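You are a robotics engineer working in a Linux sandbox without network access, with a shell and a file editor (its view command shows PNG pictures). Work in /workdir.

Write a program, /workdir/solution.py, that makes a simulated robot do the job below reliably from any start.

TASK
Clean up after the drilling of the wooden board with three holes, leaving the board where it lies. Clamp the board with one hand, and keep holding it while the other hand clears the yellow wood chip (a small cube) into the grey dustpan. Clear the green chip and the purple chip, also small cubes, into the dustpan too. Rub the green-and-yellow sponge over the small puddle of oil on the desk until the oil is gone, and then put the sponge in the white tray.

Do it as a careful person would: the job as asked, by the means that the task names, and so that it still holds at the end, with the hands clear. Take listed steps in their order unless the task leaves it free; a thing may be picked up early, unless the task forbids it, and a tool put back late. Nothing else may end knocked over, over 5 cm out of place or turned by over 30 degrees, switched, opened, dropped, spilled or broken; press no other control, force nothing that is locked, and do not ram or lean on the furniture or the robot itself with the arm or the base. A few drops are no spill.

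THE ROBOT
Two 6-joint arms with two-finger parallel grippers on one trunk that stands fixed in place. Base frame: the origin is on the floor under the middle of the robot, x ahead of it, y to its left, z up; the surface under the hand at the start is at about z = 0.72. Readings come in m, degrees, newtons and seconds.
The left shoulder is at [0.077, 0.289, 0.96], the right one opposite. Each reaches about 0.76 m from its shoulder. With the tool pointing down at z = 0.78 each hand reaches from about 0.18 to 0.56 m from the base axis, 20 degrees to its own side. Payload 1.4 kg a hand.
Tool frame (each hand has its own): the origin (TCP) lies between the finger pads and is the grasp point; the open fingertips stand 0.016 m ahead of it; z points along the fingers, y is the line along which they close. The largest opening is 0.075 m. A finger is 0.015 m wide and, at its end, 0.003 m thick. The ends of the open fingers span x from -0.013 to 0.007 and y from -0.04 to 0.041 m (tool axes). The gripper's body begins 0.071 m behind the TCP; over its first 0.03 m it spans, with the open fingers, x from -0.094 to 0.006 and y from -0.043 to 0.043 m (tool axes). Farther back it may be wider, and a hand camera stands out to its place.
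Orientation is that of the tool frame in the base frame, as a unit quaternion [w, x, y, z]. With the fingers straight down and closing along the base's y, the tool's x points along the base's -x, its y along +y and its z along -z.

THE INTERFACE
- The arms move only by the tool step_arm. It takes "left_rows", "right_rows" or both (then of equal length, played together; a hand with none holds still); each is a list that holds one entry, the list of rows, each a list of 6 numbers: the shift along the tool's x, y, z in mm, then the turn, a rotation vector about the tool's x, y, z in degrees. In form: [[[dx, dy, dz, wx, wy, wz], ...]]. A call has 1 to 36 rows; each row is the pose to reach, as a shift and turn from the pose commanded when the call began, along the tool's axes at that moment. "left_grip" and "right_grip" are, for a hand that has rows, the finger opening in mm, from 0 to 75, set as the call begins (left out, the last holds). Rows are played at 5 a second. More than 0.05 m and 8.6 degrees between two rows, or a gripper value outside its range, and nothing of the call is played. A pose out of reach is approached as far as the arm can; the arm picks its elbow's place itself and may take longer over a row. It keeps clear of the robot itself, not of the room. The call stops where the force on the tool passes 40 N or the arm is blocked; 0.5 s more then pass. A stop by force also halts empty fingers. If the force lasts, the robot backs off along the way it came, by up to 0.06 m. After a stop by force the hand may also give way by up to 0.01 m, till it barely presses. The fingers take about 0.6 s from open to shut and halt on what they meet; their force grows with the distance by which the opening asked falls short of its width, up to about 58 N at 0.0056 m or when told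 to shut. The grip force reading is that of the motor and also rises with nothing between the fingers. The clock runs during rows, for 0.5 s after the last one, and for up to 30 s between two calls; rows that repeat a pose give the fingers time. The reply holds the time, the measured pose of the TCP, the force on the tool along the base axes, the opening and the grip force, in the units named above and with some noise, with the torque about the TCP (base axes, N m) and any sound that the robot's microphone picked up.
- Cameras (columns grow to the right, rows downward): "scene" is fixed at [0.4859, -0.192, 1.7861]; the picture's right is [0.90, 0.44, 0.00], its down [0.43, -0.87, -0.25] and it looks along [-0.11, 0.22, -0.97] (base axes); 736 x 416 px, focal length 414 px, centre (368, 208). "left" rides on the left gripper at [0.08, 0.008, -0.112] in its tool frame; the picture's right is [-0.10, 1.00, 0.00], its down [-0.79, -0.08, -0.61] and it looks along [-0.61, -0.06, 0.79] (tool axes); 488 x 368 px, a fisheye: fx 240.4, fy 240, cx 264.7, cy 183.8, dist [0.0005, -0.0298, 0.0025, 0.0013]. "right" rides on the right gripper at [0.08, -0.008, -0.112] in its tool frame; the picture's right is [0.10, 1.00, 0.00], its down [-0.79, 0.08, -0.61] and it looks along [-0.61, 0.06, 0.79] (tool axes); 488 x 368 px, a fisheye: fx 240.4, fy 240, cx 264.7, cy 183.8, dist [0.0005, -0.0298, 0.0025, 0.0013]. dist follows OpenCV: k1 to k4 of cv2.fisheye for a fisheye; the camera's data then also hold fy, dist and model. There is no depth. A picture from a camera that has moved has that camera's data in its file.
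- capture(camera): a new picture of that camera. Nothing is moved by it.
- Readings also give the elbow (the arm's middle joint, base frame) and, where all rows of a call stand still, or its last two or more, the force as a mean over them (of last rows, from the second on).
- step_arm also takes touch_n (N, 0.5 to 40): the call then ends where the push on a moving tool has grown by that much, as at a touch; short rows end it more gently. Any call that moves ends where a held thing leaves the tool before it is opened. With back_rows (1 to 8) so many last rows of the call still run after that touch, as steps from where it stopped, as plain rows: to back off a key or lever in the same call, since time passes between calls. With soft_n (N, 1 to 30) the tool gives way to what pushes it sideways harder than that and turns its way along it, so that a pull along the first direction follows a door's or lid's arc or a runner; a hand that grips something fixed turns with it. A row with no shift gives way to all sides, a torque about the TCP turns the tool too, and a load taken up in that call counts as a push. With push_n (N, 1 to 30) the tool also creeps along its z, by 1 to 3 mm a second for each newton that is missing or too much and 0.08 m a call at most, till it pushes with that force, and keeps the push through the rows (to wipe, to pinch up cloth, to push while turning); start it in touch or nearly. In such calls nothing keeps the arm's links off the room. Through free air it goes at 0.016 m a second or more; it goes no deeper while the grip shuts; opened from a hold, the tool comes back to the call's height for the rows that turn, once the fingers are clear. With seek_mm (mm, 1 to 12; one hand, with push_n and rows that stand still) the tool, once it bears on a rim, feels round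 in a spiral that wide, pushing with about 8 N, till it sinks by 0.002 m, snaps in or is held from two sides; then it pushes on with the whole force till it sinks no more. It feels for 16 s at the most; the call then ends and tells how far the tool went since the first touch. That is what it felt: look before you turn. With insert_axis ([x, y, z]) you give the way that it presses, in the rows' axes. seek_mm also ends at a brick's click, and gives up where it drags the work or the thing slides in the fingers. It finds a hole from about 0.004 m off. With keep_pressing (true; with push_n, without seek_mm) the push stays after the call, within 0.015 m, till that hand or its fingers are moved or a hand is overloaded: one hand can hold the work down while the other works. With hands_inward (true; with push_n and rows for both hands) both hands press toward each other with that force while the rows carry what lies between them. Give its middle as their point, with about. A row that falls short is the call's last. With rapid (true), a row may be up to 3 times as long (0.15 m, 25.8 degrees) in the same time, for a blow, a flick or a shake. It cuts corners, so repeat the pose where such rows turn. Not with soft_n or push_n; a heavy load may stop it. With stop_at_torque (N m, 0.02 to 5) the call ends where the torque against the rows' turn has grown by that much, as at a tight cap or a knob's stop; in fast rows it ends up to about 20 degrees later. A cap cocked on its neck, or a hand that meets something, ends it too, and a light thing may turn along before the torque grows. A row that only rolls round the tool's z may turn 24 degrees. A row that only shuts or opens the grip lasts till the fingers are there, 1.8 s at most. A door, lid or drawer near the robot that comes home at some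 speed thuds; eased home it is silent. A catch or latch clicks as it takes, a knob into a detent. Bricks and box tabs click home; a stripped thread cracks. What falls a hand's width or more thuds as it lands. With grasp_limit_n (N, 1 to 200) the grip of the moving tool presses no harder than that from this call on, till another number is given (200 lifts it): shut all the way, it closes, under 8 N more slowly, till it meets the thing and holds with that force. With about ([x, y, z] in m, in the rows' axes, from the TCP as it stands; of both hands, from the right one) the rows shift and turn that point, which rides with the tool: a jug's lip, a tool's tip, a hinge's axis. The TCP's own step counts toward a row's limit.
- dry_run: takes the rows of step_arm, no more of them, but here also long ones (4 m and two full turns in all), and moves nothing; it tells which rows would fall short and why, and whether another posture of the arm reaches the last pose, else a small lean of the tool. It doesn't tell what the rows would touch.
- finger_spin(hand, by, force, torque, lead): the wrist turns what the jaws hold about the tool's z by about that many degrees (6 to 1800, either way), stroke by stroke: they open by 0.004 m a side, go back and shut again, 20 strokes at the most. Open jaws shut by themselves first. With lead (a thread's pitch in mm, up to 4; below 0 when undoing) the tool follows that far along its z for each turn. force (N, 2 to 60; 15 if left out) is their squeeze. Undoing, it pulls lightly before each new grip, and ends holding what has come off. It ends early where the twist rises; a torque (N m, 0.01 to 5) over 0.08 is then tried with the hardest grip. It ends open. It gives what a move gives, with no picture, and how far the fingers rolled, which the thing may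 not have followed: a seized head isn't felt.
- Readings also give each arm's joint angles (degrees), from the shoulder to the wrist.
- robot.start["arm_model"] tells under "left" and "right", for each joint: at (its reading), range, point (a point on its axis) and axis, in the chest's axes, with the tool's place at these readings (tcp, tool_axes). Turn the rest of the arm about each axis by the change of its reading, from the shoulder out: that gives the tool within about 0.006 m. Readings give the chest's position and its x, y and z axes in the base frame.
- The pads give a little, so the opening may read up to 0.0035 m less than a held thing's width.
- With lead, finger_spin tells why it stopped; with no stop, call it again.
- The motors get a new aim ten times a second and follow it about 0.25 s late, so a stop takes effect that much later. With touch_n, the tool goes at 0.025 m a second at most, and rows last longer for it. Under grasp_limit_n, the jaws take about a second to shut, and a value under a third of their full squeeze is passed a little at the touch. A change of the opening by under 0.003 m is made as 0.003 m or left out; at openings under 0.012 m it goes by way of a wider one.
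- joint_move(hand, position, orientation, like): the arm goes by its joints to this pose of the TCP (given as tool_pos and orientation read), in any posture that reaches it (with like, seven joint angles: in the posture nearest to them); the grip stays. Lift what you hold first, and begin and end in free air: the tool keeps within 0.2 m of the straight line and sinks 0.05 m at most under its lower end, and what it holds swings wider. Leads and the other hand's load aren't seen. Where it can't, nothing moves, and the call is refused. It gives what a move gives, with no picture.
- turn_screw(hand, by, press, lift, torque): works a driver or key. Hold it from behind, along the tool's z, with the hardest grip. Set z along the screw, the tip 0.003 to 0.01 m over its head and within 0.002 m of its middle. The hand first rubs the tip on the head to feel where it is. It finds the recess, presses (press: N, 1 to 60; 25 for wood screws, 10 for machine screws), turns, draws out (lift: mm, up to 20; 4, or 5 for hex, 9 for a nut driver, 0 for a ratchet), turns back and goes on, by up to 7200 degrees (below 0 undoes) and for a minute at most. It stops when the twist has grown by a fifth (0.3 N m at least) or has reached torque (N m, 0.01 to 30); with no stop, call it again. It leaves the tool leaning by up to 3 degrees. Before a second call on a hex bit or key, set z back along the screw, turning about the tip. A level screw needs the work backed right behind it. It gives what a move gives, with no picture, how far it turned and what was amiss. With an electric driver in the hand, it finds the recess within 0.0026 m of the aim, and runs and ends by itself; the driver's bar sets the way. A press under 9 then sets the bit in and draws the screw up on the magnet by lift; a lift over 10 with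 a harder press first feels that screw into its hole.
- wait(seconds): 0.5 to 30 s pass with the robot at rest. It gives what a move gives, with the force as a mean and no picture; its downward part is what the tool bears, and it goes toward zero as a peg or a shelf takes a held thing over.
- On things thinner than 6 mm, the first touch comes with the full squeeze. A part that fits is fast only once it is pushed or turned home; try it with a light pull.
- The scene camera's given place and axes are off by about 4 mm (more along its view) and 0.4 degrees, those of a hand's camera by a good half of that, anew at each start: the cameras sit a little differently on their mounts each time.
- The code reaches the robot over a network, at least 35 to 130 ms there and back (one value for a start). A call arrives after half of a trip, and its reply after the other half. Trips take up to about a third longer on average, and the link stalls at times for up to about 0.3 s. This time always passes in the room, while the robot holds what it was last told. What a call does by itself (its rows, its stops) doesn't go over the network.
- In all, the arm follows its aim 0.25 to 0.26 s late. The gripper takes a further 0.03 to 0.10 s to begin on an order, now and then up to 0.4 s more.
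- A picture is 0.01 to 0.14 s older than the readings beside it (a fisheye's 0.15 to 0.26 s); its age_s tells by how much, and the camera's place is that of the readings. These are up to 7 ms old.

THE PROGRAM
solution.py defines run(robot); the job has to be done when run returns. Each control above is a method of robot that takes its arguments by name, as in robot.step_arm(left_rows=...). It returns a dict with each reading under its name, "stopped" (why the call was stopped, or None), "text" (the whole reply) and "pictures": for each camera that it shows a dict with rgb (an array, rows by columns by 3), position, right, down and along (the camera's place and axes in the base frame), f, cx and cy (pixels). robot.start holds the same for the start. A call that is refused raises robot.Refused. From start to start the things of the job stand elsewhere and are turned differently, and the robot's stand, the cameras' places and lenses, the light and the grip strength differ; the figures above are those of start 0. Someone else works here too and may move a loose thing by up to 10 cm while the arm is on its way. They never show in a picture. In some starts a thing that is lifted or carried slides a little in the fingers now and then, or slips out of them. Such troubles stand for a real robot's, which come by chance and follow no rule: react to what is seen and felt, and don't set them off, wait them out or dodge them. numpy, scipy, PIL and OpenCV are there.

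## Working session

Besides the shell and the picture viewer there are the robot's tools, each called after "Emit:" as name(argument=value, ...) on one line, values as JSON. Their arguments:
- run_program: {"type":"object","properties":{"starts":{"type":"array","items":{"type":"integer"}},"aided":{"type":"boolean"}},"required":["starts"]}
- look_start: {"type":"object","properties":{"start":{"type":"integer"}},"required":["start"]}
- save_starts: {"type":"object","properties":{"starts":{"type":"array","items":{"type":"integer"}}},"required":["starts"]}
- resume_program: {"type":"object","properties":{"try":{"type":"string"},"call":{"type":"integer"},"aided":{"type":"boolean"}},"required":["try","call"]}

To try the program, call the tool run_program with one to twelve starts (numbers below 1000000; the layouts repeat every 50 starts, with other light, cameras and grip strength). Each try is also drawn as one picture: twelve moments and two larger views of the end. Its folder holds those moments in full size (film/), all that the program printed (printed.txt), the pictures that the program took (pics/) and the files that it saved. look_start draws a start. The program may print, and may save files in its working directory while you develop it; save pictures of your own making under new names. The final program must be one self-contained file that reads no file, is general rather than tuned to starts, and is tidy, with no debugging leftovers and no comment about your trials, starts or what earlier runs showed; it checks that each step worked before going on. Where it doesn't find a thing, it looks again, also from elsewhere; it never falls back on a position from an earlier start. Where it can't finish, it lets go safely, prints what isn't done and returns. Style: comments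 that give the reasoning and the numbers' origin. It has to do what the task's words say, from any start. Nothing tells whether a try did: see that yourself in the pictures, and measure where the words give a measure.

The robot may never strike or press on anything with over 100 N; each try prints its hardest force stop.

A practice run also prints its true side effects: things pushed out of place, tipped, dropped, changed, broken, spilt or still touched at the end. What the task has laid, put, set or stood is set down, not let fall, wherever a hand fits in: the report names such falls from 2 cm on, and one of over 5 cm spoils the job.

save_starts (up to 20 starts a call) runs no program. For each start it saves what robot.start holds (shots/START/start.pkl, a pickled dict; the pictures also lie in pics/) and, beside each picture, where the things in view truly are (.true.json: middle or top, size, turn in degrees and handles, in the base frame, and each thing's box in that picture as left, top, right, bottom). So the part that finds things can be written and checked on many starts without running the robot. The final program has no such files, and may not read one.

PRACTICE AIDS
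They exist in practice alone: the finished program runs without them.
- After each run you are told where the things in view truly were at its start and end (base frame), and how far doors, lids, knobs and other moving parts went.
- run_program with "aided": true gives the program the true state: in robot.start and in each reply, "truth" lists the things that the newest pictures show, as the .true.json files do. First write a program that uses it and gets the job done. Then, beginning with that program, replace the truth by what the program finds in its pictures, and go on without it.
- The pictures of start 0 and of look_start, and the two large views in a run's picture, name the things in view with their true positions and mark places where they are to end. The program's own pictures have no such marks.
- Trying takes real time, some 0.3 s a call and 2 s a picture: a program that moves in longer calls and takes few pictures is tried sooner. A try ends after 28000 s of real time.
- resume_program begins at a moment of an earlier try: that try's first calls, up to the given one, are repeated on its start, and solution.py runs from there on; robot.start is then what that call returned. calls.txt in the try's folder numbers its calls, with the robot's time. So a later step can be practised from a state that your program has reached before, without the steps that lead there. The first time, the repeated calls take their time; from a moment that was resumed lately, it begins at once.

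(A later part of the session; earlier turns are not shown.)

```bash
cd /workdir && sed -n 620,1230p solution.py | cut -c1-200 | head -330
```

```text
        """The points near middle where the tint changes sharply, as at the rim of what is left of a puddle.
        A fleck of 8 mm changes it by 0.23 in the scene picture; the wood's and the camera's grain by 0.09 at most."""
        change = cv2.morphologyEx(self.tint, cv2.MORPH_GRADIENT, WINDOW)
        v, u = np.nonzero((change > 0.13) & (cv2.erode(self.bare(things).astype(np.uint8), WINDOW) > 0))
        points = self.on_plane(np.c_[u, v], DESK)[:, :2]
        return points[np.linalg.norm(points - middle, axis=1) < PUDDLE_RADIUS]

    def hides(self, balls, middle):
        """Whether any of the balls is in the way of the view of a puddle."""
        depth = apply(inv(self.T), np.vstack([balls[:, :3], [*middle, DESK]]))[:, 2]
        off = np.linalg.norm(self.project(balls[:, :3]) - self.project([*middle, DESK]), axis=1) / self.f[0]
        return np.any(off < (balls[:, 3] + 0.015) / depth[:-1] + PUDDLE_RADIUS / depth[-1])

    def clutter(self, things):
        """Boxes round whatever else shows on the desk that is neither wood nor shade. Heights can't
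        be seen from above, so a thing is taken to be as high as it is wide, up to 0.06 m."""
        foreign = self.pale | (np.abs(self.red - 0.08) > 0.3) | (self.blue < -1.1) | (self.light < -1.5)
        known = np.array([place[:2] for place in things.values()]).reshape(-1, 2)
        boxes = []
        for contour in contours(self.bare(things) & foreign, 4):
            points = self.on_desk(contour)
            (x, y), size, yaw = cv2.minAreaRect(points)
            covers = np.abs((known - (x, y)) @ turn(2, np.radians(yaw))[:2, :2]) < np.array(size) / 2 + 0.02
            if any(within(p, WORK_AREA) for p in points) and not covers.all(1).any():
                boxes.append((x, y, np.radians(yaw), size[0] / 2, size[1] / 2, DESK + min(*size, 0.06)))
        return np.reshape(boxes, (-1, 6))


# ---------------------------------------------------------------- keeping clear

# Each thing as upright boxes: middle x and y, size in x and y, height.
BOXES = {name: [(0, 0, CHIP, CHIP, CHIP)] for name in CHIPS}
BOXES.update({name: [(0, 0, *size)] for name, size in dict(STANDING, board=BOARD, sponge=SPONGE).items()})
BOXES["tray"] = [box for s in (1, -1) for box in ((0.079 * s, 0, 0.011, 0.119, 0.032), (0, 0.056 * s, 0.169, 0.007, 0.032))]
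BOXES["pan"] = [(-0.081, 0, 0.008, 0.245, 0.055), (-0.145, 0, 0.13, 0.035, 0.064)] + [
    (x, y, length, 0.006, top) for y in (-0.121, 0.121)
    for x, length, top in ((-0.04, 0.085, 0.052), (0.033, 0.066, 0.043), (0.099, 0.066, 0.022))]
# In the base frame (x, y, yaw, half sizes, top): the desk; the robot's plate, with the 15 mm that the robot
# keeps off it; its pole, the arms' feet, and a fence on either side, short of the room's wall.
FIXED = [(0, 0, 0, 9, 9, DESK), (0, 0, 0, 0.165, 0.45, 0.9), (0, 0, 0, 0.06, 0.08, 2.0)] + [
    box for s in (1, -1) for box in ((0.06, 0.3 * s, 0, 0.04, 0.04, 1.0), (0, 1.68 * s, 0, 9, 1, 9))]
GUARD = 0.012        # the robot itself halts an arm this near to the other one
MARGIN = 0.025       # between two looks, a hand strays by up to 20 mm
# The room to keep over the desk's things on the way, and how steeply it is gained from a tighter end.
# A leaning hand's camera hangs low and may be tilted 12 mm lower still, so the wider one comes first.
WIDE, NARROW = (0.042, 0.6), (MARGIN, 0.1)


def boxes_of(things, leave_out=None):
    return [(*apply(placed(place), [x, y, 0])[:2], place[3], sx / 2, sy / 2, place[2] + height)
            for name, place in things.items() if name != leave_out for x, y, sx, sy, height in BOXES[name]]


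def distances(balls, boxes):
    """How far each ball is from the nearest box."""
    x, y, z = (balls[..., i, None].astype(np.float32) for i in range(3))
    bx, by, yaw, half_x, half_y, top = np.array(boxes, np.float32).T
    x, y, c, s = x - bx, y - by, np.cos(yaw), np.sin(yaw)
    out = (np.abs(c * x + s * y) - half_x, np.abs(c * y - s * x) - half_y, z - top)
    return np.sqrt(sum(np.maximum(d, 0) ** 2 for d in out).min(-1)) - balls[..., 3]


def between(arm, a, b, step=0.025, turn_step=6.0):
    """Joint angles on the straight way from a to b, without a, at about such steps of the tool."""
    T = frames(arm, np.linspace(a, b, 9))[3]
    length = np.linalg.norm(np.diff(T[:, :3, 3], axis=0), axis=1).max() * 8
    angle = np.degrees(np.linalg.norm(rotvec(np.swapaxes(T[:-1, :3, :3], 1, 2) @ T[1:, :3, :3]), axis=1)).max() * 8
    return np.linspace(a, b, int(max(length / step, angle / turn_step)) + 2)[1:]


def route(arm, start, goal, tool_balls, boxes, other, berth=NARROW):
    """Joint angles that lead from start to goal clear of the boxes and the other arm, or None."""
    rng = np.random.default_rng()
    margin, slope = np.transpose([berth, NARROW])

    def room(q):
        """To the desk with its things, and to the robot."""
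        balls = arm_balls(arm, q, tool_balls)
        desk = distances(balls[:, :-len(LINKS[0])], boxes[:1] + boxes[len(FIXED):]).min(1)
        robot = distances(moved_by(balls[:, :-len(LINKS[0])], -arm.error), FIXED[1:]).min(1)
        return np.c_[desk, np.minimum(robot, gaps(other[None], balls)[0] - GUARD)]

    ends = np.array([start, goal])
    end_poses, end_room, end_slack = frames(arm, ends)[3], room(ends), min(0, slack(ends).min())

    def clear(a, b):
        q = between(arm, a, b, 0.015, 5.0)
        away = np.linalg.norm(frames(arm, q)[3][:, None, :3, 3] - end_poses[:, :3, 3], axis=-1)
        wanted = np.minimum(margin, (end_room - 0.003 + slope * away[..., None]).min(1))
        return slack(b) >= end_slack and np.all(room(q) > wanted)

    def shortened(path):
        for _ in range(40 if len(path) > 2 else 0):
            i, j = np.sort(rng.choice(len(path) - 1, 2, replace=False))
            a, b = (path[k] + rng.random() * (path[k + 1] - path[k]) for k in (i, j))
            if clear(a, b):
                path = path[:i + 1] + [a, b] + path[j + 1:]
        return pruned(path)

    def pruned(path):
        if len(path) == 1:
            return path
        reached = next((j for j in range(len(path) - 1, 1, -1) if clear(path[0], path[j])), 1)
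        return path[:1] + pruned(path[reached:])

    # As low as will do, since what slips from the fingers then has less far to fall.
    for lift in (0, 0.02, 0.04, 0.07, 0.11, 0.16):
        path = [start, *joints(arm, shifted(end_poses, lift * UP)), goal]
        if all(clear(a, b) for a, b in zip(path, path[1:])):
            return pruned(path)

    # Otherwise two random trees grow towards each other (RRT-Connect), ever wider round the straight way.
    trees = [([start], [0]), ([goal], [0])]
    weights = np.array([3, 3, 2, 1.5, 1.2, 0.7])                 # about how far each joint moves the hand

    def grow(tree, target, steps):
        nodes, parents = tree
        i = int(np.linalg.norm((np.array(nodes) - target) * weights, axis=1).argmin())
        for _ in range(steps):
            far = np.linalg.norm((target - nodes[i]) * weights)
            q = nodes[i] + (target - nodes[i]) * min(1, 0.4 / max(far, 1e-9))
            if not clear(nodes[i], q):
                return False
            nodes.append(q)
            parents.append(i)
            i = len(nodes) - 1
            if far <= 0.4:
                return True
        return False

    def branch(tree):
        nodes, parents = tree
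        chain = [len(nodes) - 1]
        while chain[-1]:
            chain.append(parents[chain[-1]])
        return [nodes[i] for i in chain]

    for k in range(1200):
        near, far = trees[k % 2], trees[1 - k % 2]
        size = len(near[0])
        target = start + rng.random() * (goal - start) + rng.normal(size=6) * min(0.25 + k / 300, 1.0)
        grow(near, np.clip(target, *LIMIT), 2)
        if len(near[0]) > size and grow(far, near[0][-1], 30):
            return shortened(branch(trees[0])[::-1] + branch(trees[1])[1:])
    return None


# ---------------------------------------------------------------- choosing how to take and put
# Every way of doing a thing gets a cost that stands for its risk: 0 is easy, 1 is worth a detour.

# way leads from T up to the hover; the fingers come with the one opening and close to shut.
# With draw, the thing isn't lifted but only moved like that along the desk.
Stance = collections.namedtuple("Stance", "cost T way opening balls draw shut", defaults=[None] * 5 + [0.0])
ACROSS, BY_CORNER = 0.044, 0.026              # the openings at which the sponge is held with about 6 N
FACES, SKEWS = range(0, 360, 90), (-15, -8, 0, 8, 15)      # in degrees, from which to come at a chip
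HOVER = 0.05
EYE = np.array([0.08, 0, -0.112])             # the camera's place in the tool's frame


def short_of(value, wanted):
    return np.maximum(1 - value / wanted, 0) ** 2


def strain(q):
    """The cost of leaving the joints less than 12 degrees, or the arm less than 30 mm, for corrections."""
    return 2 * short_of(slack(q), 12) + 3 * short_of(spare(q), 0.03)


def stances(arm, T, cost, opening, boxes, ways, load=None, tip_boxes=None, most=500):
    """The tool poses T that the hand can take and back away from by one of the ways, cheapest first."""
    T, cost = np.concatenate([T] * len(ways)), np.concatenate([cost + 0.1 * i for i in range(len(ways))])
    way = np.concatenate([np.broadcast_to(way, (len(T) // len(ways), 3)) for way in ways])
    q = joints(arm, np.stack([T, shifted(T, way)], 1))
    cost = cost + strain(q).max(1)
    order = np.flatnonzero(slack(q).min(1) > 0)
    order = order[np.argsort(cost[order])]
    tool_balls = hand_balls(arm, opening)
    fingers = 2 * len(FINGER)
    found = []
    for chunk in np.array_split(order, len(order) // 200 + 1):
        if len(chunk) == 0 or len(found) >= most and sorted(s.cost for s in found)[most - 1] < cost[chunk[0]]:
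            break
        balls = arm_balls(arm, q[chunk], tool_balls)
        room = distances(balls[:, 0, :-len(LINKS[0])], boxes)
        if tip_boxes is not None:
            room[:, :fingers] = distances(balls[:, 0, :fingers], tip_boxes)
        # A hand steered by its camera is right to 5 mm at the fingertips and to 4 degrees.
        wanted = 0.005 + 0.07 * np.linalg.norm(balls[:, 0, :room.shape[1], :3] - T[chunk, None, :3, 3], axis=-1)
        sure = (room / wanted).min(1)
        high = distances(balls[:, 1, :-len(LINKS[0])], boxes).min(1)
        total = cost[chunk] + 3 * short_of(high, MARGIN)
        if load is None:
            eye = carried(shifted(T[chunk], way[chunk] / 2), np.r_[EYE, 0][None])
            sight = eye + (carried(T[chunk], np.array([[0, 0, 0.01, 0]])) - eye) * np.linspace(0.2, 0.8, 7)[:, None]
            total += 4 * short_of(distances(sight, (tip_boxes or boxes)[1:]).min(1), 0.018)      # something may hide the thing
        else:
            sure = np.minimum(sure, distances(carried(T[chunk], load), boxes[1:]).min(1) / 0.012)
        total += 5 * short_of(sure, 1.3)
        found += [Stance(total[k], T[i], way[i], opening, balls[k].reshape(-1, 4))
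                  for k, i in enumerate(chunk) if sure[k] > 0.15 and high[k] > 0.008]
    return sorted(found, key=lambda s: s.cost)[:most]


def crowding(gap):
    """The cost of two arms this near to each other; each is steered some mm off its plan."""
    return np.where(gap > GUARD + 0.005, 6 * short_of(gap - GUARD, 0.05), np.inf)


def sponge_grasps(arm, place, boxes):
    """Across its width, with the tips 11 mm over the desk for the wiping; off its middle only for room."""
    face, lean, x, y = grid((0, 180), range(0, 51, 5), (0, -0.012, 0.012, -0.024, 0.024), (0, -0.004, 0.004))
    R = tool_rot(np.degrees(place[3]) + face, lean)
    T = pose(apply(placed(place), np.c_[x, y, 0 * x + 0.019]) - R @ [-0.003, 0, 0.01], R)
    cost = ((lean - 20) / 40) ** 2 + np.abs(x) / 0.008 + np.abs(y) / 0.002
    return [s._replace(shut=ACROSS) for s in stances(arm, T, cost, 0.075, boxes, [HOVER * UP])]


def corner_grasps(arm, place, boxes):
    """For a sponge that lies crosswise far off. Lifted like that, or dragged by its top, it would roll over."""
    x, y, lean = grid((1, -1), (1, -1), range(20, 51, 5))
    R = tool_rot(np.degrees(place[3] + np.arctan2(-y, -x)), lean)
    T = pose(apply(placed(place), np.c_[0.028 * x, 0.013 * y, 0 * x + 0.007]) - R @ [0.006, 0, 0.016], R)    # 24 mm in
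    return [s._replace(shut=BY_CORNER) for s in stances(arm, T, ((lean - 35) / 30) ** 2, 0.075, boxes, [HOVER * UP])]


def at_chip(place, height, face, skew, lean, cant, short):
    """Tool poses with the fingertips 9 mm, less short, past a point at this height over the chip's foot."""
    R = tool_rot(np.degrees(place[3]) + face + skew, lean, cant)
    return pose(place[:3] + height * UP - R @ [-0.003, 0, 0.007] - R[:, :, 2] * short[:, None], R)


def up_or_back(T):
    return [HOVER * UP, -HOVER * 1.2 * T[:, :3, 2]]


def chip_grasps(arm, place, boxes, most):
    """Best square on and past its middle; askew, canted or short where nothing else goes, and it can't be drawn nearer.
    At 15 degrees askew the chip turns square, at 45 it is held by two edges; in between it may spring out."""
    leans, cants = range(-30, 66, 5), (-10, 0, 10)
    face, skew, lean, cant, short = np.hstack([grid(FACES, SKEWS, leans, cants, (0, 0.005, 0.01, 0.015)), grid(FACES, [45], leans, cants, (0, 0.005))])
    T = at_chip(place, CHIP / 2, face, skew, lean, cant, short)
    cost = np.minimum((skew / 15) ** 2, 3) + (cant / 10) ** 2 + ((lean - 20) / 50) ** 2 + (short / (0.006 if place[2] == DESK else 0.008)) ** 2
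    return stances(arm, T, cost, 0.06, boxes, up_or_back(T), most=most)


def edge_grasps(arm, place, boxes):
    """For a chip far off. A high grip and a wide cant lift the camera, so the hand can lie flatter and reaches 30 mm farther."""
    face, skew, lean, cant, short = grid(FACES, SKEWS, range(36, 73, 3), range(-30, 31, 10), (0, 0.005, 0.01, 0.015))
    T = at_chip(place, 0.02, face, skew, lean, cant, short)
    return stances(arm, T, (skew / 15) ** 2 + (cant / 20) ** 2 + (short / 0.012) ** 2, 0.06, boxes, up_or_back(T), most=100)


def firm_grasps(arm, name, place, boxes, most=500):
    return sponge_grasps(arm, place, boxes) if name == "sponge" else chip_grasps(arm, place, boxes, most)


def draws(arm, name, place, boxes):
    """Ways to draw a thing nearer along the desk, by a grip too slight to lift it; the sponge also more lengthwise.
    The cost of then taking it is included."""
    holds = (corner_grasps if name == "sponge" else edge_grasps)(arm, place, boxes)
    if not holds:
        return []
    towards = (arm.foot - place[:3]) * [1, 1, 0]
    angle, length, twist = grid(np.radians([0, -20, 20, -40, 40]), (0.08, 0.06, 0.04, 0.025), np.radians([0, -20, 20, -35, 35] if name == "sponge" else [0]))
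    shifts = turn(2, angle) @ towards * length[:, None] / np.linalg.norm(towards)
    moves = np.array([pose(place[:3] + share * shifts, turn(2, share * twist)) for share in (0.25, 0.5, 0.75, 1)]) @ pose(-place[:3], np.eye(3))
    then = [firm_grasps(arm, name, place + [*shift, by], boxes, 1) for shift, by in zip(shifts, twist)]
    effort = np.minimum([options[0].cost if options else 9 for options in then], 9 - 30 * length * np.cos(angle)) + length
    found = []
    for hold in holds:
        balls = np.vstack([carried(hold.T, hand_balls(arm, hold.opening)), load_balls(name, placed(place))])
        room = distances(carried(moves, balls), boxes[1:]).min((0, 2))
        q = joints(arm, moves[-1] @ hold.T)
        cost = np.where((room > 0.005) & (slack(q) > 0), effort + 2 * short_of(room, 0.03) + strain(q) * np.abs(twist), np.inf)
        found.append(hold._replace(cost=hold.cost + cost.min() + (5 if name == "sponge" else 1), draw=moves[-1, cost.argmin()]))
    return [stance for stance in found if stance.cost < np.inf]


def grasps(arm, name, place, boxes):
    """Ways to take a chip or the sponge. Where none is easy, it may be drawn nearer first; on the board, a chip has to be lifted by its edge."""
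    found = firm_grasps(arm, name, place, boxes)
    if found and found[0].cost < 2.5:
        return found
    if place[2] == DESK:
        return found + draws(arm, name, place, boxes)
    return found + [s._replace(cost=s.cost + 5) for s in edge_grasps(arm, place, boxes) if name in CHIPS]


def pushes(arm, end, way, headings, runs, boxes, cost=0.0):
    """Ways to push something along the level way; at a heading of 0, that is towards the hand's camera.
    The fingertips come down one of the runs short of the end, and go on to it."""
    heading, lean, run = grid(headings, range(0, 51, 10), runs)
    R = tool_rot(np.degrees(np.arctan2(-way[1], -way[0])) + heading, lean)
    T = pose(end - run[:, None] * way - R @ [0, 0, 0.016], R)
    found = []
    for stance in stances(arm, T, cost + (heading / 90) ** 2 + 20 * run, 0.03, boxes, [HOVER * UP]):
        move = pose(way * (way @ (end - apply(stance.T, [0, 0, 0.016]))), np.eye(3))
        found.append(stance._replace(cost=stance.cost + strain(joints(arm, move @ stance.T)), draw=move, shut=0.03))
    return found


def topplings(arm, name, place, boxes):
    """Ways to tip a standing sponge over, best towards the middle of the desk. It is pushed 18 mm under
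    its top till 25 mm past its middle: 10 mm more than it takes."""
    height, found = STANDING[name][2], []
    for way in np.outer((1, -1), placed(place)[:3, 1]):
        fallen = np.r_[place[:3] + (SPONGE[2] + height) / 2 * way + 0.01 * UP, 0.045]
        cost = 20 * np.linalg.norm(fallen[:2] - MIDDLE) + 2 * short_of(distances(fallen, boxes[1:]), 0.02)
        end = place[:3] + (height - 0.018) * UP + 0.025 * way
        found += pushes(arm, end, way, range(-90, 91, 30), (0.06, 0.075, 0.09), boxes + boxes_of({name: place}), cost)
    return found


def nudges(arm, tray, point, middle, boxes):
    """Ways to push the sponge off this point of the tray's rim, to the side where its middle is, and in doubt inward.
    A finger does it with its back, as its thin edge could stick in the foam; so the camera has the tray in view, too.
    It keeps 8 mm over the rim, to pass over the sponge once that lies flat."""
    way = (middle - point + 0.1 * (tray[:3] - point)) * [1, 1, 0]
    way /= np.linalg.norm(way)
    sponge = (*middle[:2], np.arctan2(way[1], way[0]), 0.05, 0.05, DESK + 0.07)      # as far and high as it can reach
    return pushes(arm, point + 0.015 * way + 0.008 * UP, way, (-105, -90, -75, 75, 90, 105), (0.08, 0.095, 0.11), boxes + [sponge])


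def pinches():
    """Where the board can be pinched without being turned by it: the middle, the direction out of the hole (degrees
    in the board's frame), the width there, by how much the hand may be canted outward, and a cost. Canted outward
    at a long side, it would roll the board onto that edge. A finger is 24 mm wide at the board's top and wider
    above; only the long hole's length lets it sink deeper."""
    sides = ((1, 0), (-1, 180))
    found = [((0.0245 * s, y), out, 0.015, (-30, 0), 0.0) for s, out in sides for y in (0.045, 0.054, 0.063)]      # the long hole's sides
```

View /workdir/v/oil.png

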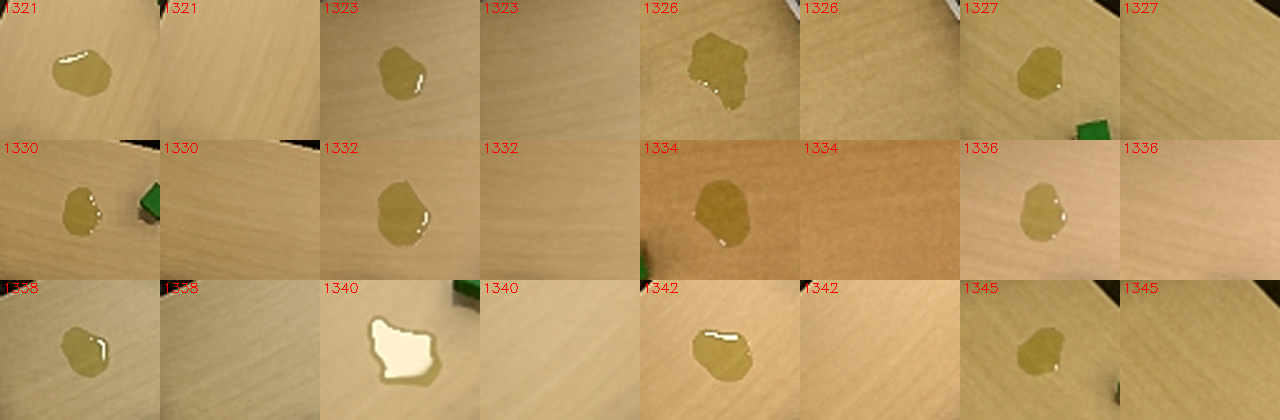

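```bash
cd /workdir && sed -n 950,1400p solution.py
```

```text
    found += [((0, 0.093), 90, 0.014, (-10, 30), 0.5), ((0, 0.0103), 90, 0.0234, (-10, 10), 1.5)]                  # its ends
    found += [((0.0223 * s, ROUND_HOLE), out, 0.0194, (0, 0), 1.0) for s, out in sides]                            # the round hole's sides
    found += [((0, y), 0, BOARD[0], (0, 0), 0.5) for y in (-0.085, -0.06, -0.03, 0, 0.03, 0.06, 0.085)]            # right across
    return found


def low_view(R):
    """The cost of a camera so low that it sees the board's holes edge-on."""
    return 4 * short_of(R[:, 2] @ EYE + HOVER / 2, 0.08)


def clamps(arm, place, boxes, other_boxes):
    """Ways to pinch the board, with the fingertips 11 mm below its top. The hand has to be square to the wall,
    or it would turn the board; but on a thin wall it may be canted to make room, and the board stays flat."""
    found = []
    for middle, out, width, (least, most), cost in pinches():
        face, lean, cant = grid((-1, 1), range(0, 56, 5), range(least, most + 1, 10))
        R = tool_rot(np.degrees(place[3]) + out + 90 * face, lean, cant * face)
        tip = np.array([[0.006, 0, 0.016], [-0.008, 0, 0.016], [0.006, 0, 0.004], [-0.02, 0, 0.004]]) @ np.swapaxes(R, 1, 2)
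        T = pose(apply(placed(place), [*middle, BOARD[2] - 0.011]) - np.c_[tip.mean(1)[:, :2], tip[..., 2].min(1)], R)
        opening = min(width + 0.021, 0.075)   # this puts the inner finger near the middle of its hole
        cost = cost + ((lean - 25) / 50) ** 2 + (cant / 20) ** 2 + low_view(R)
        for stance in stances(arm, T, cost, opening, boxes, [HOVER * UP], tip_boxes=other_boxes):
            shut = width + 0.011 * abs(stance.T[2, 1])           # canted, one finger bears at its tip, the other 11 mm higher
            found.append(stance._replace(balls=arm_balls(arm, joints(arm, stance.T), hand_balls(arm, shut)), shut=shut))
    return sorted(found, key=lambda s: s.cost)


def presses(arm, place, boxes, other_boxes):
    """Ways to clamp the board to the desk with shut fingers, at points that have 8 mm or more
    of wood all round. The fingertips halt 5 mm over them."""
    points = np.array([(s * x, y, BOARD[2] + 0.005) for s in (1, -1) for x, y in ((0.0235, -0.0915), (0.0235, 0.0915), (0.019, 0.01))])
    index, heading, lean, roll = grid(range(len(points)), range(0, 360, 20), (20, 35, 50, 65), range(-90, 91, 45))
    R = tool_rot(heading, lean) @ turn(2, np.radians(roll))
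    tips = grid((0.006, -0.008), (-0.003, 0.003), [0.016]).T @ np.swapaxes(R, 1, 2)
    T = pose(apply(placed(place), points[index.astype(int)]) - tips[np.arange(len(R)), tips[..., 2].argmin(1)], R)
    cost = ((lean - 20) / 50) ** 2 + (roll / 120) ** 2 + low_view(R)
    found = stances(arm, T, cost, 0.0, boxes, [HOVER * UP], tip_boxes=other_boxes)
    return [stance._replace(balls=stance.balls[:len(stance.balls) // 2]) for stance in found]     # without the hover's


def hold_of(name, place, T):
    """A thing's pose in the tool's frame once the fingers, closing at T, have squared it to themselves."""
    hold = inv(T) @ placed(place)
    if name == "sponge":
        return shifted(hold, [0, -hold[1, 3], 0])
    up, middle = hold[:3, 2] * [1, 0, 1], apply(hold, [0, 0, CHIP / 2]) * [1, 0, 1]
    R = turn(1, np.arctan2(up[0], up[2]))
    return pose(middle - R[:, 2] * CHIP / 2, R)


def load_balls(name, hold):
    """A held thing as balls in the tool's frame."""
    if name == "sponge":
        balls = [[x, y, 0.016, 0.019] for x in (-0.03, 0, 0.03) for y in (-0.015, 0.015)]
    else:
        balls = [[0, 0, CHIP / 2, 0.022]]
    return carried(hold, np.array(balls))


def placings(arm, name, hold, spots, boxes):
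    """Ways to set the held thing down. A spot is x, y, height, yaw, cost. The thing may be tipped
    about the line of closing: it then touches with an edge and settles by a few mm."""
    sponge = name == "sponge"
    index, tip = grid(range(len(spots)), (0, -8, 8, -15, 15) if sponge else (0, -10, 10, -20, 20, -30, 30))
    spots = spots[index.astype(int)]
    R = turn(2, spots[:, 3]) @ hold[:3, :3].T @ turn(1, np.radians(tip))
    body = apply(hold, corners(*SPONGE[:2], 0, SPONGE[2]) if sponge else HULL[name]) @ np.swapaxes(R, 1, 2)
    T = pose(spots[:, :3] - np.c_[body.mean(1)[:, :2], body[..., 2].min(1)], R)
    steep = np.maximum(np.degrees(np.arccos(-R[:, 2, 2].clip(-1, 1))) - 30, 0)     # then the camera is too low to see well
    cost = spots[:, 4] + (tip / (12 if sponge else 25)) ** 2 + (steep / 20) ** 2
    # From 70 mm up the load clears the pan's walls.
    return stances(arm, T, cost, 0.075 if sponge else 0.05, boxes, [0.07 * UP], load_balls(name, hold), most=300)


YAWS = np.radians(range(0, 360, 15))


def pan_spots(place):
    """Well inside the pan, 35 mm or more from where its flat floor ends."""
    x, y, yaw = grid(np.linspace(-0.035, 0.035, 5), np.linspace(-0.066, 0.066, 7), YAWS)
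    return np.c_[apply(placed(place), np.c_[x, y, 0 * x + PAN_FLOOR]), yaw, 0.4 * (x / 0.035) ** 2 + 0.2 * (y / 0.066) ** 2]


def tray_spots(place):
    x, yaw = grid((0, -0.01, 0.01), np.radians([0, 180, -8, 8, 172, 188]))
    return np.c_[apply(placed(place), np.c_[x, 0 * x, 0 * x + TRAY_FLOOR]), place[3] + yaw, np.abs(x) * 20 + np.abs(np.sin(yaw)) * 3]


def desk_spots(name, scene, things, puddle):
    """Places with bare, dry desk all round them: x, y and a cost for too little of it."""
    xy = grid(np.arange(0.3, 0.62, 0.03), np.arange(-0.3, 0.31, 0.03)).T
    free = cv2.distanceTransform((scene.bare(things) & scene.wood()).astype(np.uint8), cv2.DIST_L2, 3)
    room = sample(free, scene.project(np.c_[xy, np.full(len(xy), DESK)])) * (scene.T[2, 3] - DESK) / scene.f[0]
    if puddle is not None:
        room = np.minimum(room, np.linalg.norm(xy - puddle, axis=1) - 0.03)
    room -= np.linalg.norm(HULL[name][:, :2], axis=1).max()
    return np.c_[xy, 4 * short_of(room, 0.035)][room > 0]


def strokes(heading, balls, boxes, aside=(0, 0), berth=MARGIN):
    """The shifts that rub a sponge over the desk: five times to and fro across the hand's heading, while it draws
    back by 50 mm. Pushed ahead, the leaning hand would jam like chalk on a slate. The soft wrist swallows about
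    15 mm of each 42. They are cut short where the balls would come nearer to something than berth."""
    angle = np.arange(61) * np.pi / 6
    wanted = np.c_[np.linspace(0.025, -0.025, 61), 0.042 * np.sin(angle), 0 * angle] @ turn(2, heading).T + [*aside, 0]
    shares = np.linspace(1, 0, 11)
    fits = distances(moved_by(balls, (shares[:, None, None] * wanted)[:, :, None]), boxes[1:]).min(-1) > berth
    fits[-1] = True
    return wanted * shares[fits.argmax(0), None]


def wipe_spots(middle, boxes):
    """The sponge on the oil, turned any way; cheaper where the strokes have more room."""
    spots = []
    for yaw in YAWS:
        balls = load_balls("sponge", placed([*middle, DESK, yaw]))
        there, anywhere = (np.linalg.norm(strokes(yaw, balls, b), axis=1).sum() for b in (boxes, FIXED))
        spots.append([*middle, DESK, yaw, 10 * (1 - there / anywhere)])
    return np.array(spots)


def alike(options, T):
    """Which of the stances lie within 15 mm and 12 degrees of T."""
    poses = np.array([option.T for option in options])
    cosine = ((poses[:, :3, :3] * T[:3, :3]).sum((1, 2)) - 1) / 2
    return (np.linalg.norm(poses[:, :3, 3] - T[:3, 3], axis=1) < 0.015) & (cosine > np.cos(np.radians(12)))


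def bulk(options):
    return np.array([option.balls for option in options])


def hover_of(stance):
    return shifted(stance.T, stance.way)


# ---------------------------------------------------------------- moving an arm

class Setback(Exception):
    """A step didn't work out; the text tells how."""


class Arm:
    """Its poses are given as the scene camera has things. The readings differ from that by up to 45 mm, which
    near the end of the reach decides; so the whole arm is taken to be shifted by what its own camera shows."""

    def __init__(self, robot, hand):
        self.robot, self.hand, self.side = robot, hand, 1 if hand == "left" else -1
        self.read(robot.start)
        self.error, self.errors = np.zeros(3), {}                # that shift: as taken now, and as last seen at each thing
        self.sighting = None                  # of its last look: how far the thing was turned, and the hand's true tilt
        self.lead = np.zeros(6)               # by how much the joints' commands are ahead of their readings
        mount = inv(self.at) @ camera_pose(robot.start["pictures"][hand])
        view = View(robot.start["pictures"][hand], mount=mount, opening=self.opening)
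        self.desk = view.desk                 # its colour to this camera
        self.aside = -view.finger_offset(mount, self.opening)    # the camera sits up to 5 mm beside its given place
        self.mount = shifted(mount, self.aside)
        self.load, self.hold = None, None     # the thing in the fingers, and its pose in the tool's frame
        self.clamp, self.seat = None, None    # the stance in which it holds the board, and the reading there
        self.spread = self.opening            # the opening with which it came to the last thing
        self.hover = None                     # where to back away to, while the hand is down at a thing
        self.trail = []                       # the joint angles by which it has come here

    @property
    def at(self):
        return shifted(self.reading, self.error)

    @property
    def foot(self):
        return self.error + [0.06, 0.3 * self.side, 0.96]

    @property
    def rest(self):
        """A pose out of the scene camera's way."""
        return pose(self.foot + [0.21, 0.17 * self.side, 0.02], tool_rot(20 * self.side))

    def read(self, reply):
        w, x, y, z = reply[self.hand + "_orientation"]
        self.reading = pose(reply[self.hand + "_tool_pos"], Rotation.from_quat([x, y, z, w]).as_matrix())
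        self.opening, self.squeeze = reply[self.hand + "_opening"], reply[self.hand + "_finger_force"]

    def attend(self, name):
        """Reckons with the error last seen at this thing. Part of it changes with the posture, so for
        a new thing it is the mean so far, with one more of none."""
        if self.hover is None:
            self.error = self.errors.get(name, sum(self.errors.values(), np.zeros(3)) / (len(self.errors) + 1))

    def holds(self):
        """Whether the fingers still have what they took. The sponge pushes back with about 6 N;
        a chip is 30 to 42 mm across, and the board 14 mm at its thinnest."""
        if self.load == "sponge":
            return self.squeeze > 2
        if self.clamp and not self.clamp.shut:                   # pressing, they would sink if the board got away
            return apart(self.reading, self.seat)[0] < 0.006
        return (0.02 < self.opening < 0.046 if self.load else self.opening > 0.008) and self.squeeze > 3

    def tool_balls(self, opening=0.0):
        balls = hand_balls(self, max(opening, self.opening))
        return np.vstack([balls, load_balls(self.load, self.hold)]) if self.load else balls

    def balls(self):
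        return arm_balls(self, joints(self, self.at), self.tool_balls())

    def step(self, rows, opening=None, **options):
        """One call of step_arm. Tells why the robot stopped, if it did."""
        if opening is not None:
            options[self.hand + "_grip"] = opening * 1000
        reply = self.robot.step_arm(**{self.hand + "_rows": [np.round(rows, 3).tolist()]}, **options)
        self.read(reply)
        if reply["stopped"]:
            self.lead = np.zeros(6)
        return reply["stopped"]

    def run_through(self, aims, opening=None):
        """Commands these poses, the first of which is the present command."""
        steps = inv(aims[0]) @ aims[1:]
        return self.step(np.c_[steps[:, :3, 3] * 1000, np.degrees(rotvec(steps[:, :3, :3]))], opening)

    def play(self, poses, opening, gain):
        """Takes the reading through the poses. Each joint is commanded ahead by its friction; that lead
        changes sides within 0.2 degrees of turning back, and the gain is the share of that change which is made."""
        q = joints(self, np.array([self.at, *poses]))
        ahead = self.lead
        aims = [frames(self, q[0] + ahead)[3]]
        for T, before, now in zip(poses, q, q[1:]):
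            lag = friction(self, T)
            self.lead = np.clip(self.lead + lag * np.degrees(now - before) / 0.1, -lag, lag)
            aims += line(aims[-1], frames(self, now + ahead + gain * (self.lead - ahead))[3], 0.048, 8.4)    # a row's limits
        aims = np.array(aims + aims[-1:])     # the last one twice, to be at rest for a picture
        for i in range(0, len(aims) - 1, 24):                    # 24 rows turn by less than half a turn
            stopped = self.run_through(aims[i:i + 25], opening)
            if stopped or apart(aims[i:i + 25][-1], self.at)[0] > 0.04:
                return stopped or "it fell short"
        return None

    def follow(self, poses, opening=None, gain=1.0):
        for _ in range(5):
            stopped = self.play(poses, opening, gain)
            if self.load and not self.holds():
                raise Setback(f"the {self.hand} hand has lost the {self.load}")
            if not stopped:
                return
            if "left the tool" not in stopped:                   # the soft sponge sets that stop off while it is held
                break
            nearest = np.argmin([apart(T, self.at)[0] for T in poses])
            poses = poses[min(nearest + 1, len(poses) - 1):]
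        raise Setback(f"the {self.hand} arm was stopped: {stopped}")

    def settle(self, T, within=0.002):
        """Goes straight to T, the slower the nearer it has to get, and takes up what is left if that is more than wanted.
        The gain falls, since too little lead is made good by the next step, whereas too much swings to and fro."""
        before = np.inf
        for leeway, gain in zip(np.maximum(within, (0.002, 0.003, 0.004, 0.005)), (1, 0.85, 0.7, 0.7)):
            distance, angle = apart(self.at, T)
            if distance > max(0.8 * before, 0.007):              # it bears on something; more would only press harder
                return
            if distance > leeway or angle > 500 * leeway:
                self.follow(line(self.at, T, min(3 * within, 0.012)), gain=gain)
            before = distance

    def lower(self, T, doubt):
        """Sets the load down at T, whose height may be off by doubt: from there it sinks by up to 3 mm
        a row till the load bears. Unlike a stop at a touch, this isn't fooled by friction."""
        self.settle(shifted(T, doubt * UP), 0.004)
        self.step(np.zeros((round(2 * doubt / 0.003) + 4, 6)), push_n=2, insert_axis=(-self.at[2, :3]).tolist())

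    def bear_down(self, force):
        """Presses straight down until the next move. A command that just lies deeper won't do for that:
        the wrist is eight times as soft as the arm, and the hand would skid sideways."""
        q = joints(self, self.at)
        aims = q + self.lead + np.linspace(0, 1, 8)[[*range(8), 7, 7], None] * push_lead(self, q, force)
        if not self.run_through(frames(self, aims)[3]):
            self.lead = aims[-1] - joints(self, self.at)

    def grip(self, opening, force=200):
        self.step(np.zeros((1, 6)), opening, grasp_limit_n=force)

    def back_away(self):
        if self.hover is not None:
            hover, self.hover = self.hover, None
            self.settle(hover, 0.012)

    def view(self):
        picture = self.robot.capture(camera=self.hand)["pictures"][self.hand]
        load = carried(self.at, load_balls(self.load, self.hold)) if self.load else ()
        return View(picture, load, self.error + self.at[:3, :3] @ self.aside, self.mount, self.opening, self.desk)


# ---------------------------------------------------------------- the job

THINGS = ("board", "pan", "tray", "sponge") + CHIPS              # what others can lie on comes first
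LOOKOUTS = ((0.3, 0.1), (0.3, 0.3), (0.44, 0.3), (0.44, 0.1))    # for the left hand; from each it sees 0.3 m round
MIDDLE = np.array([0.45, 0.0])                # of the part of the desk that is worked on
TRIES = 8                                     # for each step
EASY = 4.0                                    # at a lower cost than this, the other hand isn't considered


class Job:
    def __init__(self, robot):
        self.robot = robot
        self.arms = [Arm(robot, hand) for hand in ("left", "right")]
        self.things = {}                      # the places of the things that lie about, as last seen
        self.scene = View(robot.start["pictures"]["scene"], self.balls())
        self.clutter = np.zeros((0, 6))       # boxes round what else lies on the desk
        self.puddle, self.flecks = None, []   # the oil's middle, and from there the points of it that a rub has left
        self.rubs, self.wiped = 0, False
        self.tried = []                       # poses that the hands have set out for
        self.set_down = []                    # names of the things put on the desk meanwhile
        self.setbacks = 0                     # in the step at hand

    def other(self, arm):
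        return self.arms[1 - self.arms.index(arm)]

    def in_the_way(self, arm, balls=None):
        """What an arm has to keep GUARD off, of the other one as it is or as these balls have it: the robot
        goes by the readings, and they mustn't truly touch either."""
        other = self.other(arm)
        balls, off = other.balls() if balls is None else balls, arm.error - other.error
        return np.concatenate([moved_by(balls, off)] + [balls - [0, 0, 0, GUARD]] * bool(np.linalg.norm(off) > GUARD), -2)

    def balls(self):
        return np.vstack([arm.balls() for arm in self.arms])

    def carrier(self, name):
        return next((arm for arm in self.arms if arm.load == name), None)

    def boxes(self, leave_out=None):
        clutter = [box for box in self.clutter if self.puddle is None or np.linalg.norm(box[:2] - self.puddle) > 0.05]    # not its glare
        return FIXED + clutter + boxes_of(self.things, leave_out)

    def lies_in(self, name, vessel):
        if name not in self.things or vessel not in self.things:
            return False
        at = inv(placed(self.things[vessel])) @ placed(self.things[name])
        if vessel == "pan":                   # its middle over the flat floor
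            return np.all(np.abs(at[:2, 3]) < (0.068, 0.1))
        return np.all(np.abs(apply(at, HULL[name])[:, :2]) < (0.082, 0.057)) and not self.on_rim()      # all of it within the rim

    def on_rim(self):
        return "tray" in self.things and not self.carrier("sponge") and self.scene.overhang(self.things["tray"])

    # ------------------------------------------------------------ getting about

    def travel(self, arm, T, opening=None):
        """Goes to T; out of a tight place, first some way back as it came."""
        for back, berth in itertools.product((0, 5, 15), (WIDE, NARROW)):
            retreat = [joints(arm, arm.at)] + arm.trail[::-1][:back]
            path = route(arm, retreat[-1], joints(arm, T), arm.tool_balls(opening or 0), self.boxes(), self.in_the_way(arm), berth)
            if path:
                trail = retreat[1:] + [q for a, b in zip(path, path[1:]) for q in between(arm, a, b)]
                arm.trail = []
                arm.follow(frames(arm, trail)[3], opening)
                arm.trail = trail
                return
        raise Setback(f"the {arm.hand} arm finds no free way")

    def park(self, arm):
        if not arm.load and not arm.clamp and apart(arm.at, arm.rest)[0] > 0.02:
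            arm.back_away()
            self.travel(arm, arm.rest)

    def lookout(self, arm, stance):
        """Where to take the first look from: room permitting 40 mm over the hover, since the hand may be that low.
        The picture ends 6 degrees off the fingers' line, so a leaning hand draws back rather than straight up."""
        back = -stance.T[:3, 2] / max(-stance.T[2, 2], 0.5)
        T = shifted(hover_of(stance), np.array([0 * UP] + [rise * way for rise in (0.02, 0.04) for way in (back, UP)]))
        x, _, z = ((stance.T - T)[:, :3, 3] @ stance.T[:3, :3] - EYE).T
        q = joints(arm, T)
        balls = arm_balls(arm, q, arm.tool_balls(stance.opening))
        room = np.minimum(distances(balls[:, :-len(LINKS[0])], self.boxes()).min(1), 0.08)
        tight = np.minimum(crowding(gaps(self.in_the_way(arm)[None], balls)[0]), 9)
        return T[np.argmin(tight + strain(q) - 75 * room + 10 * short_of(0.1 - x / z, 0.3))]

    def beside(self, arm, stance):
        """Where the hand's camera sees what the held sponge hides from the hover: 0.1 m to one side,
        over the desk, and a little back, since the camera looks ahead."""
        across = stance.T[:3, 1]
        T = shifted(hover_of(stance), np.array([s * 0.1 * across + back * np.cross(UP, across) for back in (0.03, 0) for s in (1, -1)]))
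        cost = 20 * np.linalg.norm(T[:, :2, 3] - MIDDLE, axis=1) + [0, 0, 1, 1]
        options = stances(arm, T, cost, arm.opening, self.boxes(), [0 * UP], load_balls(arm.load, arm.hold))
        return options[0].T if options else hover_of(stance)

    # ------------------------------------------------------------ looking

    def survey(self):
        """Parks the free hands and looks from above. Gives the names of the things seen."""
        for arm in self.arms:
            self.park(arm)
        self.scene = View(self.robot.capture(camera="scene")["pictures"]["scene"], self.balls(), desk=self.scene.desk)
        held = [arm.load or arm.clamp and "board" for arm in self.arms]
        hidden = [name for name, place in self.things.items() if sample(self.scene.open, self.scene.project([place[:3]]))[0] < 1]
        seen = [name for name in THINGS if name not in held and self.spot(self.scene, name, name in hidden)]
        self.clutter = self.scene.clutter(self.things)
        if self.puddle is None:
            self.spot(self.scene, "oil")
        return seen

    def spot(self, view, name, hidden=False):
        """Notes where the view shows the named thing, if it does. If an arm hides its known place, only a plain sight counts."""
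        if name == "oil":
            self.puddle = view.oil(self.things)
            return self.puddle is not None
        found = view.find(name, self.things, least=2.0) if hidden else view.find(name, self.things, self.things.get(name))
        if found:
            self.things[name] = found[0]
        return bool(found)

    def locate(self, *names):
        """Makes sure that these things' places are known: from above, or else with the hands' cameras."""
        def missing(name):
            return self.puddle is None if name == "oil" else name not in self.things and not self.carrier(name)

        if any(map(missing, names)):
            self.survey()
        if any(map(missing, names)) and not self.carrier("yellow") and any(arm.clamp for arm in self.arms):
            self.free_hands()                 # the arm on the board may hide them
            self.survey()
        for name in filter(missing, names):
            if not any(self.search(arm, name) for arm in self.arms if not arm.clamp):
                raise Setback(f"the {name} is nowhere to be seen")

    def search(self, arm, name):
        found = False
        arm.attend(name)
        for x, y in LOOKOUTS:
            try:
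                self.travel(arm, pose([x, y * arm.side, 0.88], tool_rot(0)))
            except Setback:
                continue
            found = self.spot(arm.view(), name)
            if found:
                break
        self.park(arm)
        return found

    def sight(self, arm, name, stance, again=False, needed=True):
        """Looks at a thing with the hand's camera, maybe again from nearby, and puts what it is off down
        to the arm's error. Gives the pose in which the hand lies to the thing as the stance has it."""
        view = arm.view()
        read, known = view.tool, self.things[name]
        twist, tilt = arm.sighting if again else (0.0, None)
        if again:
            view.correct(tilt)
        found = view.find(name, self.things, known + [0, 0, 0, twist])
        if found:
            place, true = found[0], found[1] @ inv(arm.mount)
            period = np.radians(SYMMETRY[name])
            off, turned = (place - known)[:3], (place[3] - known[3] + period / 2) % period - period / 2
            if again and abs(turned - twist) > 0.15:             # from low down, a cube looks alike when turned either way
                turned = min(turned, twist, key=abs)
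```

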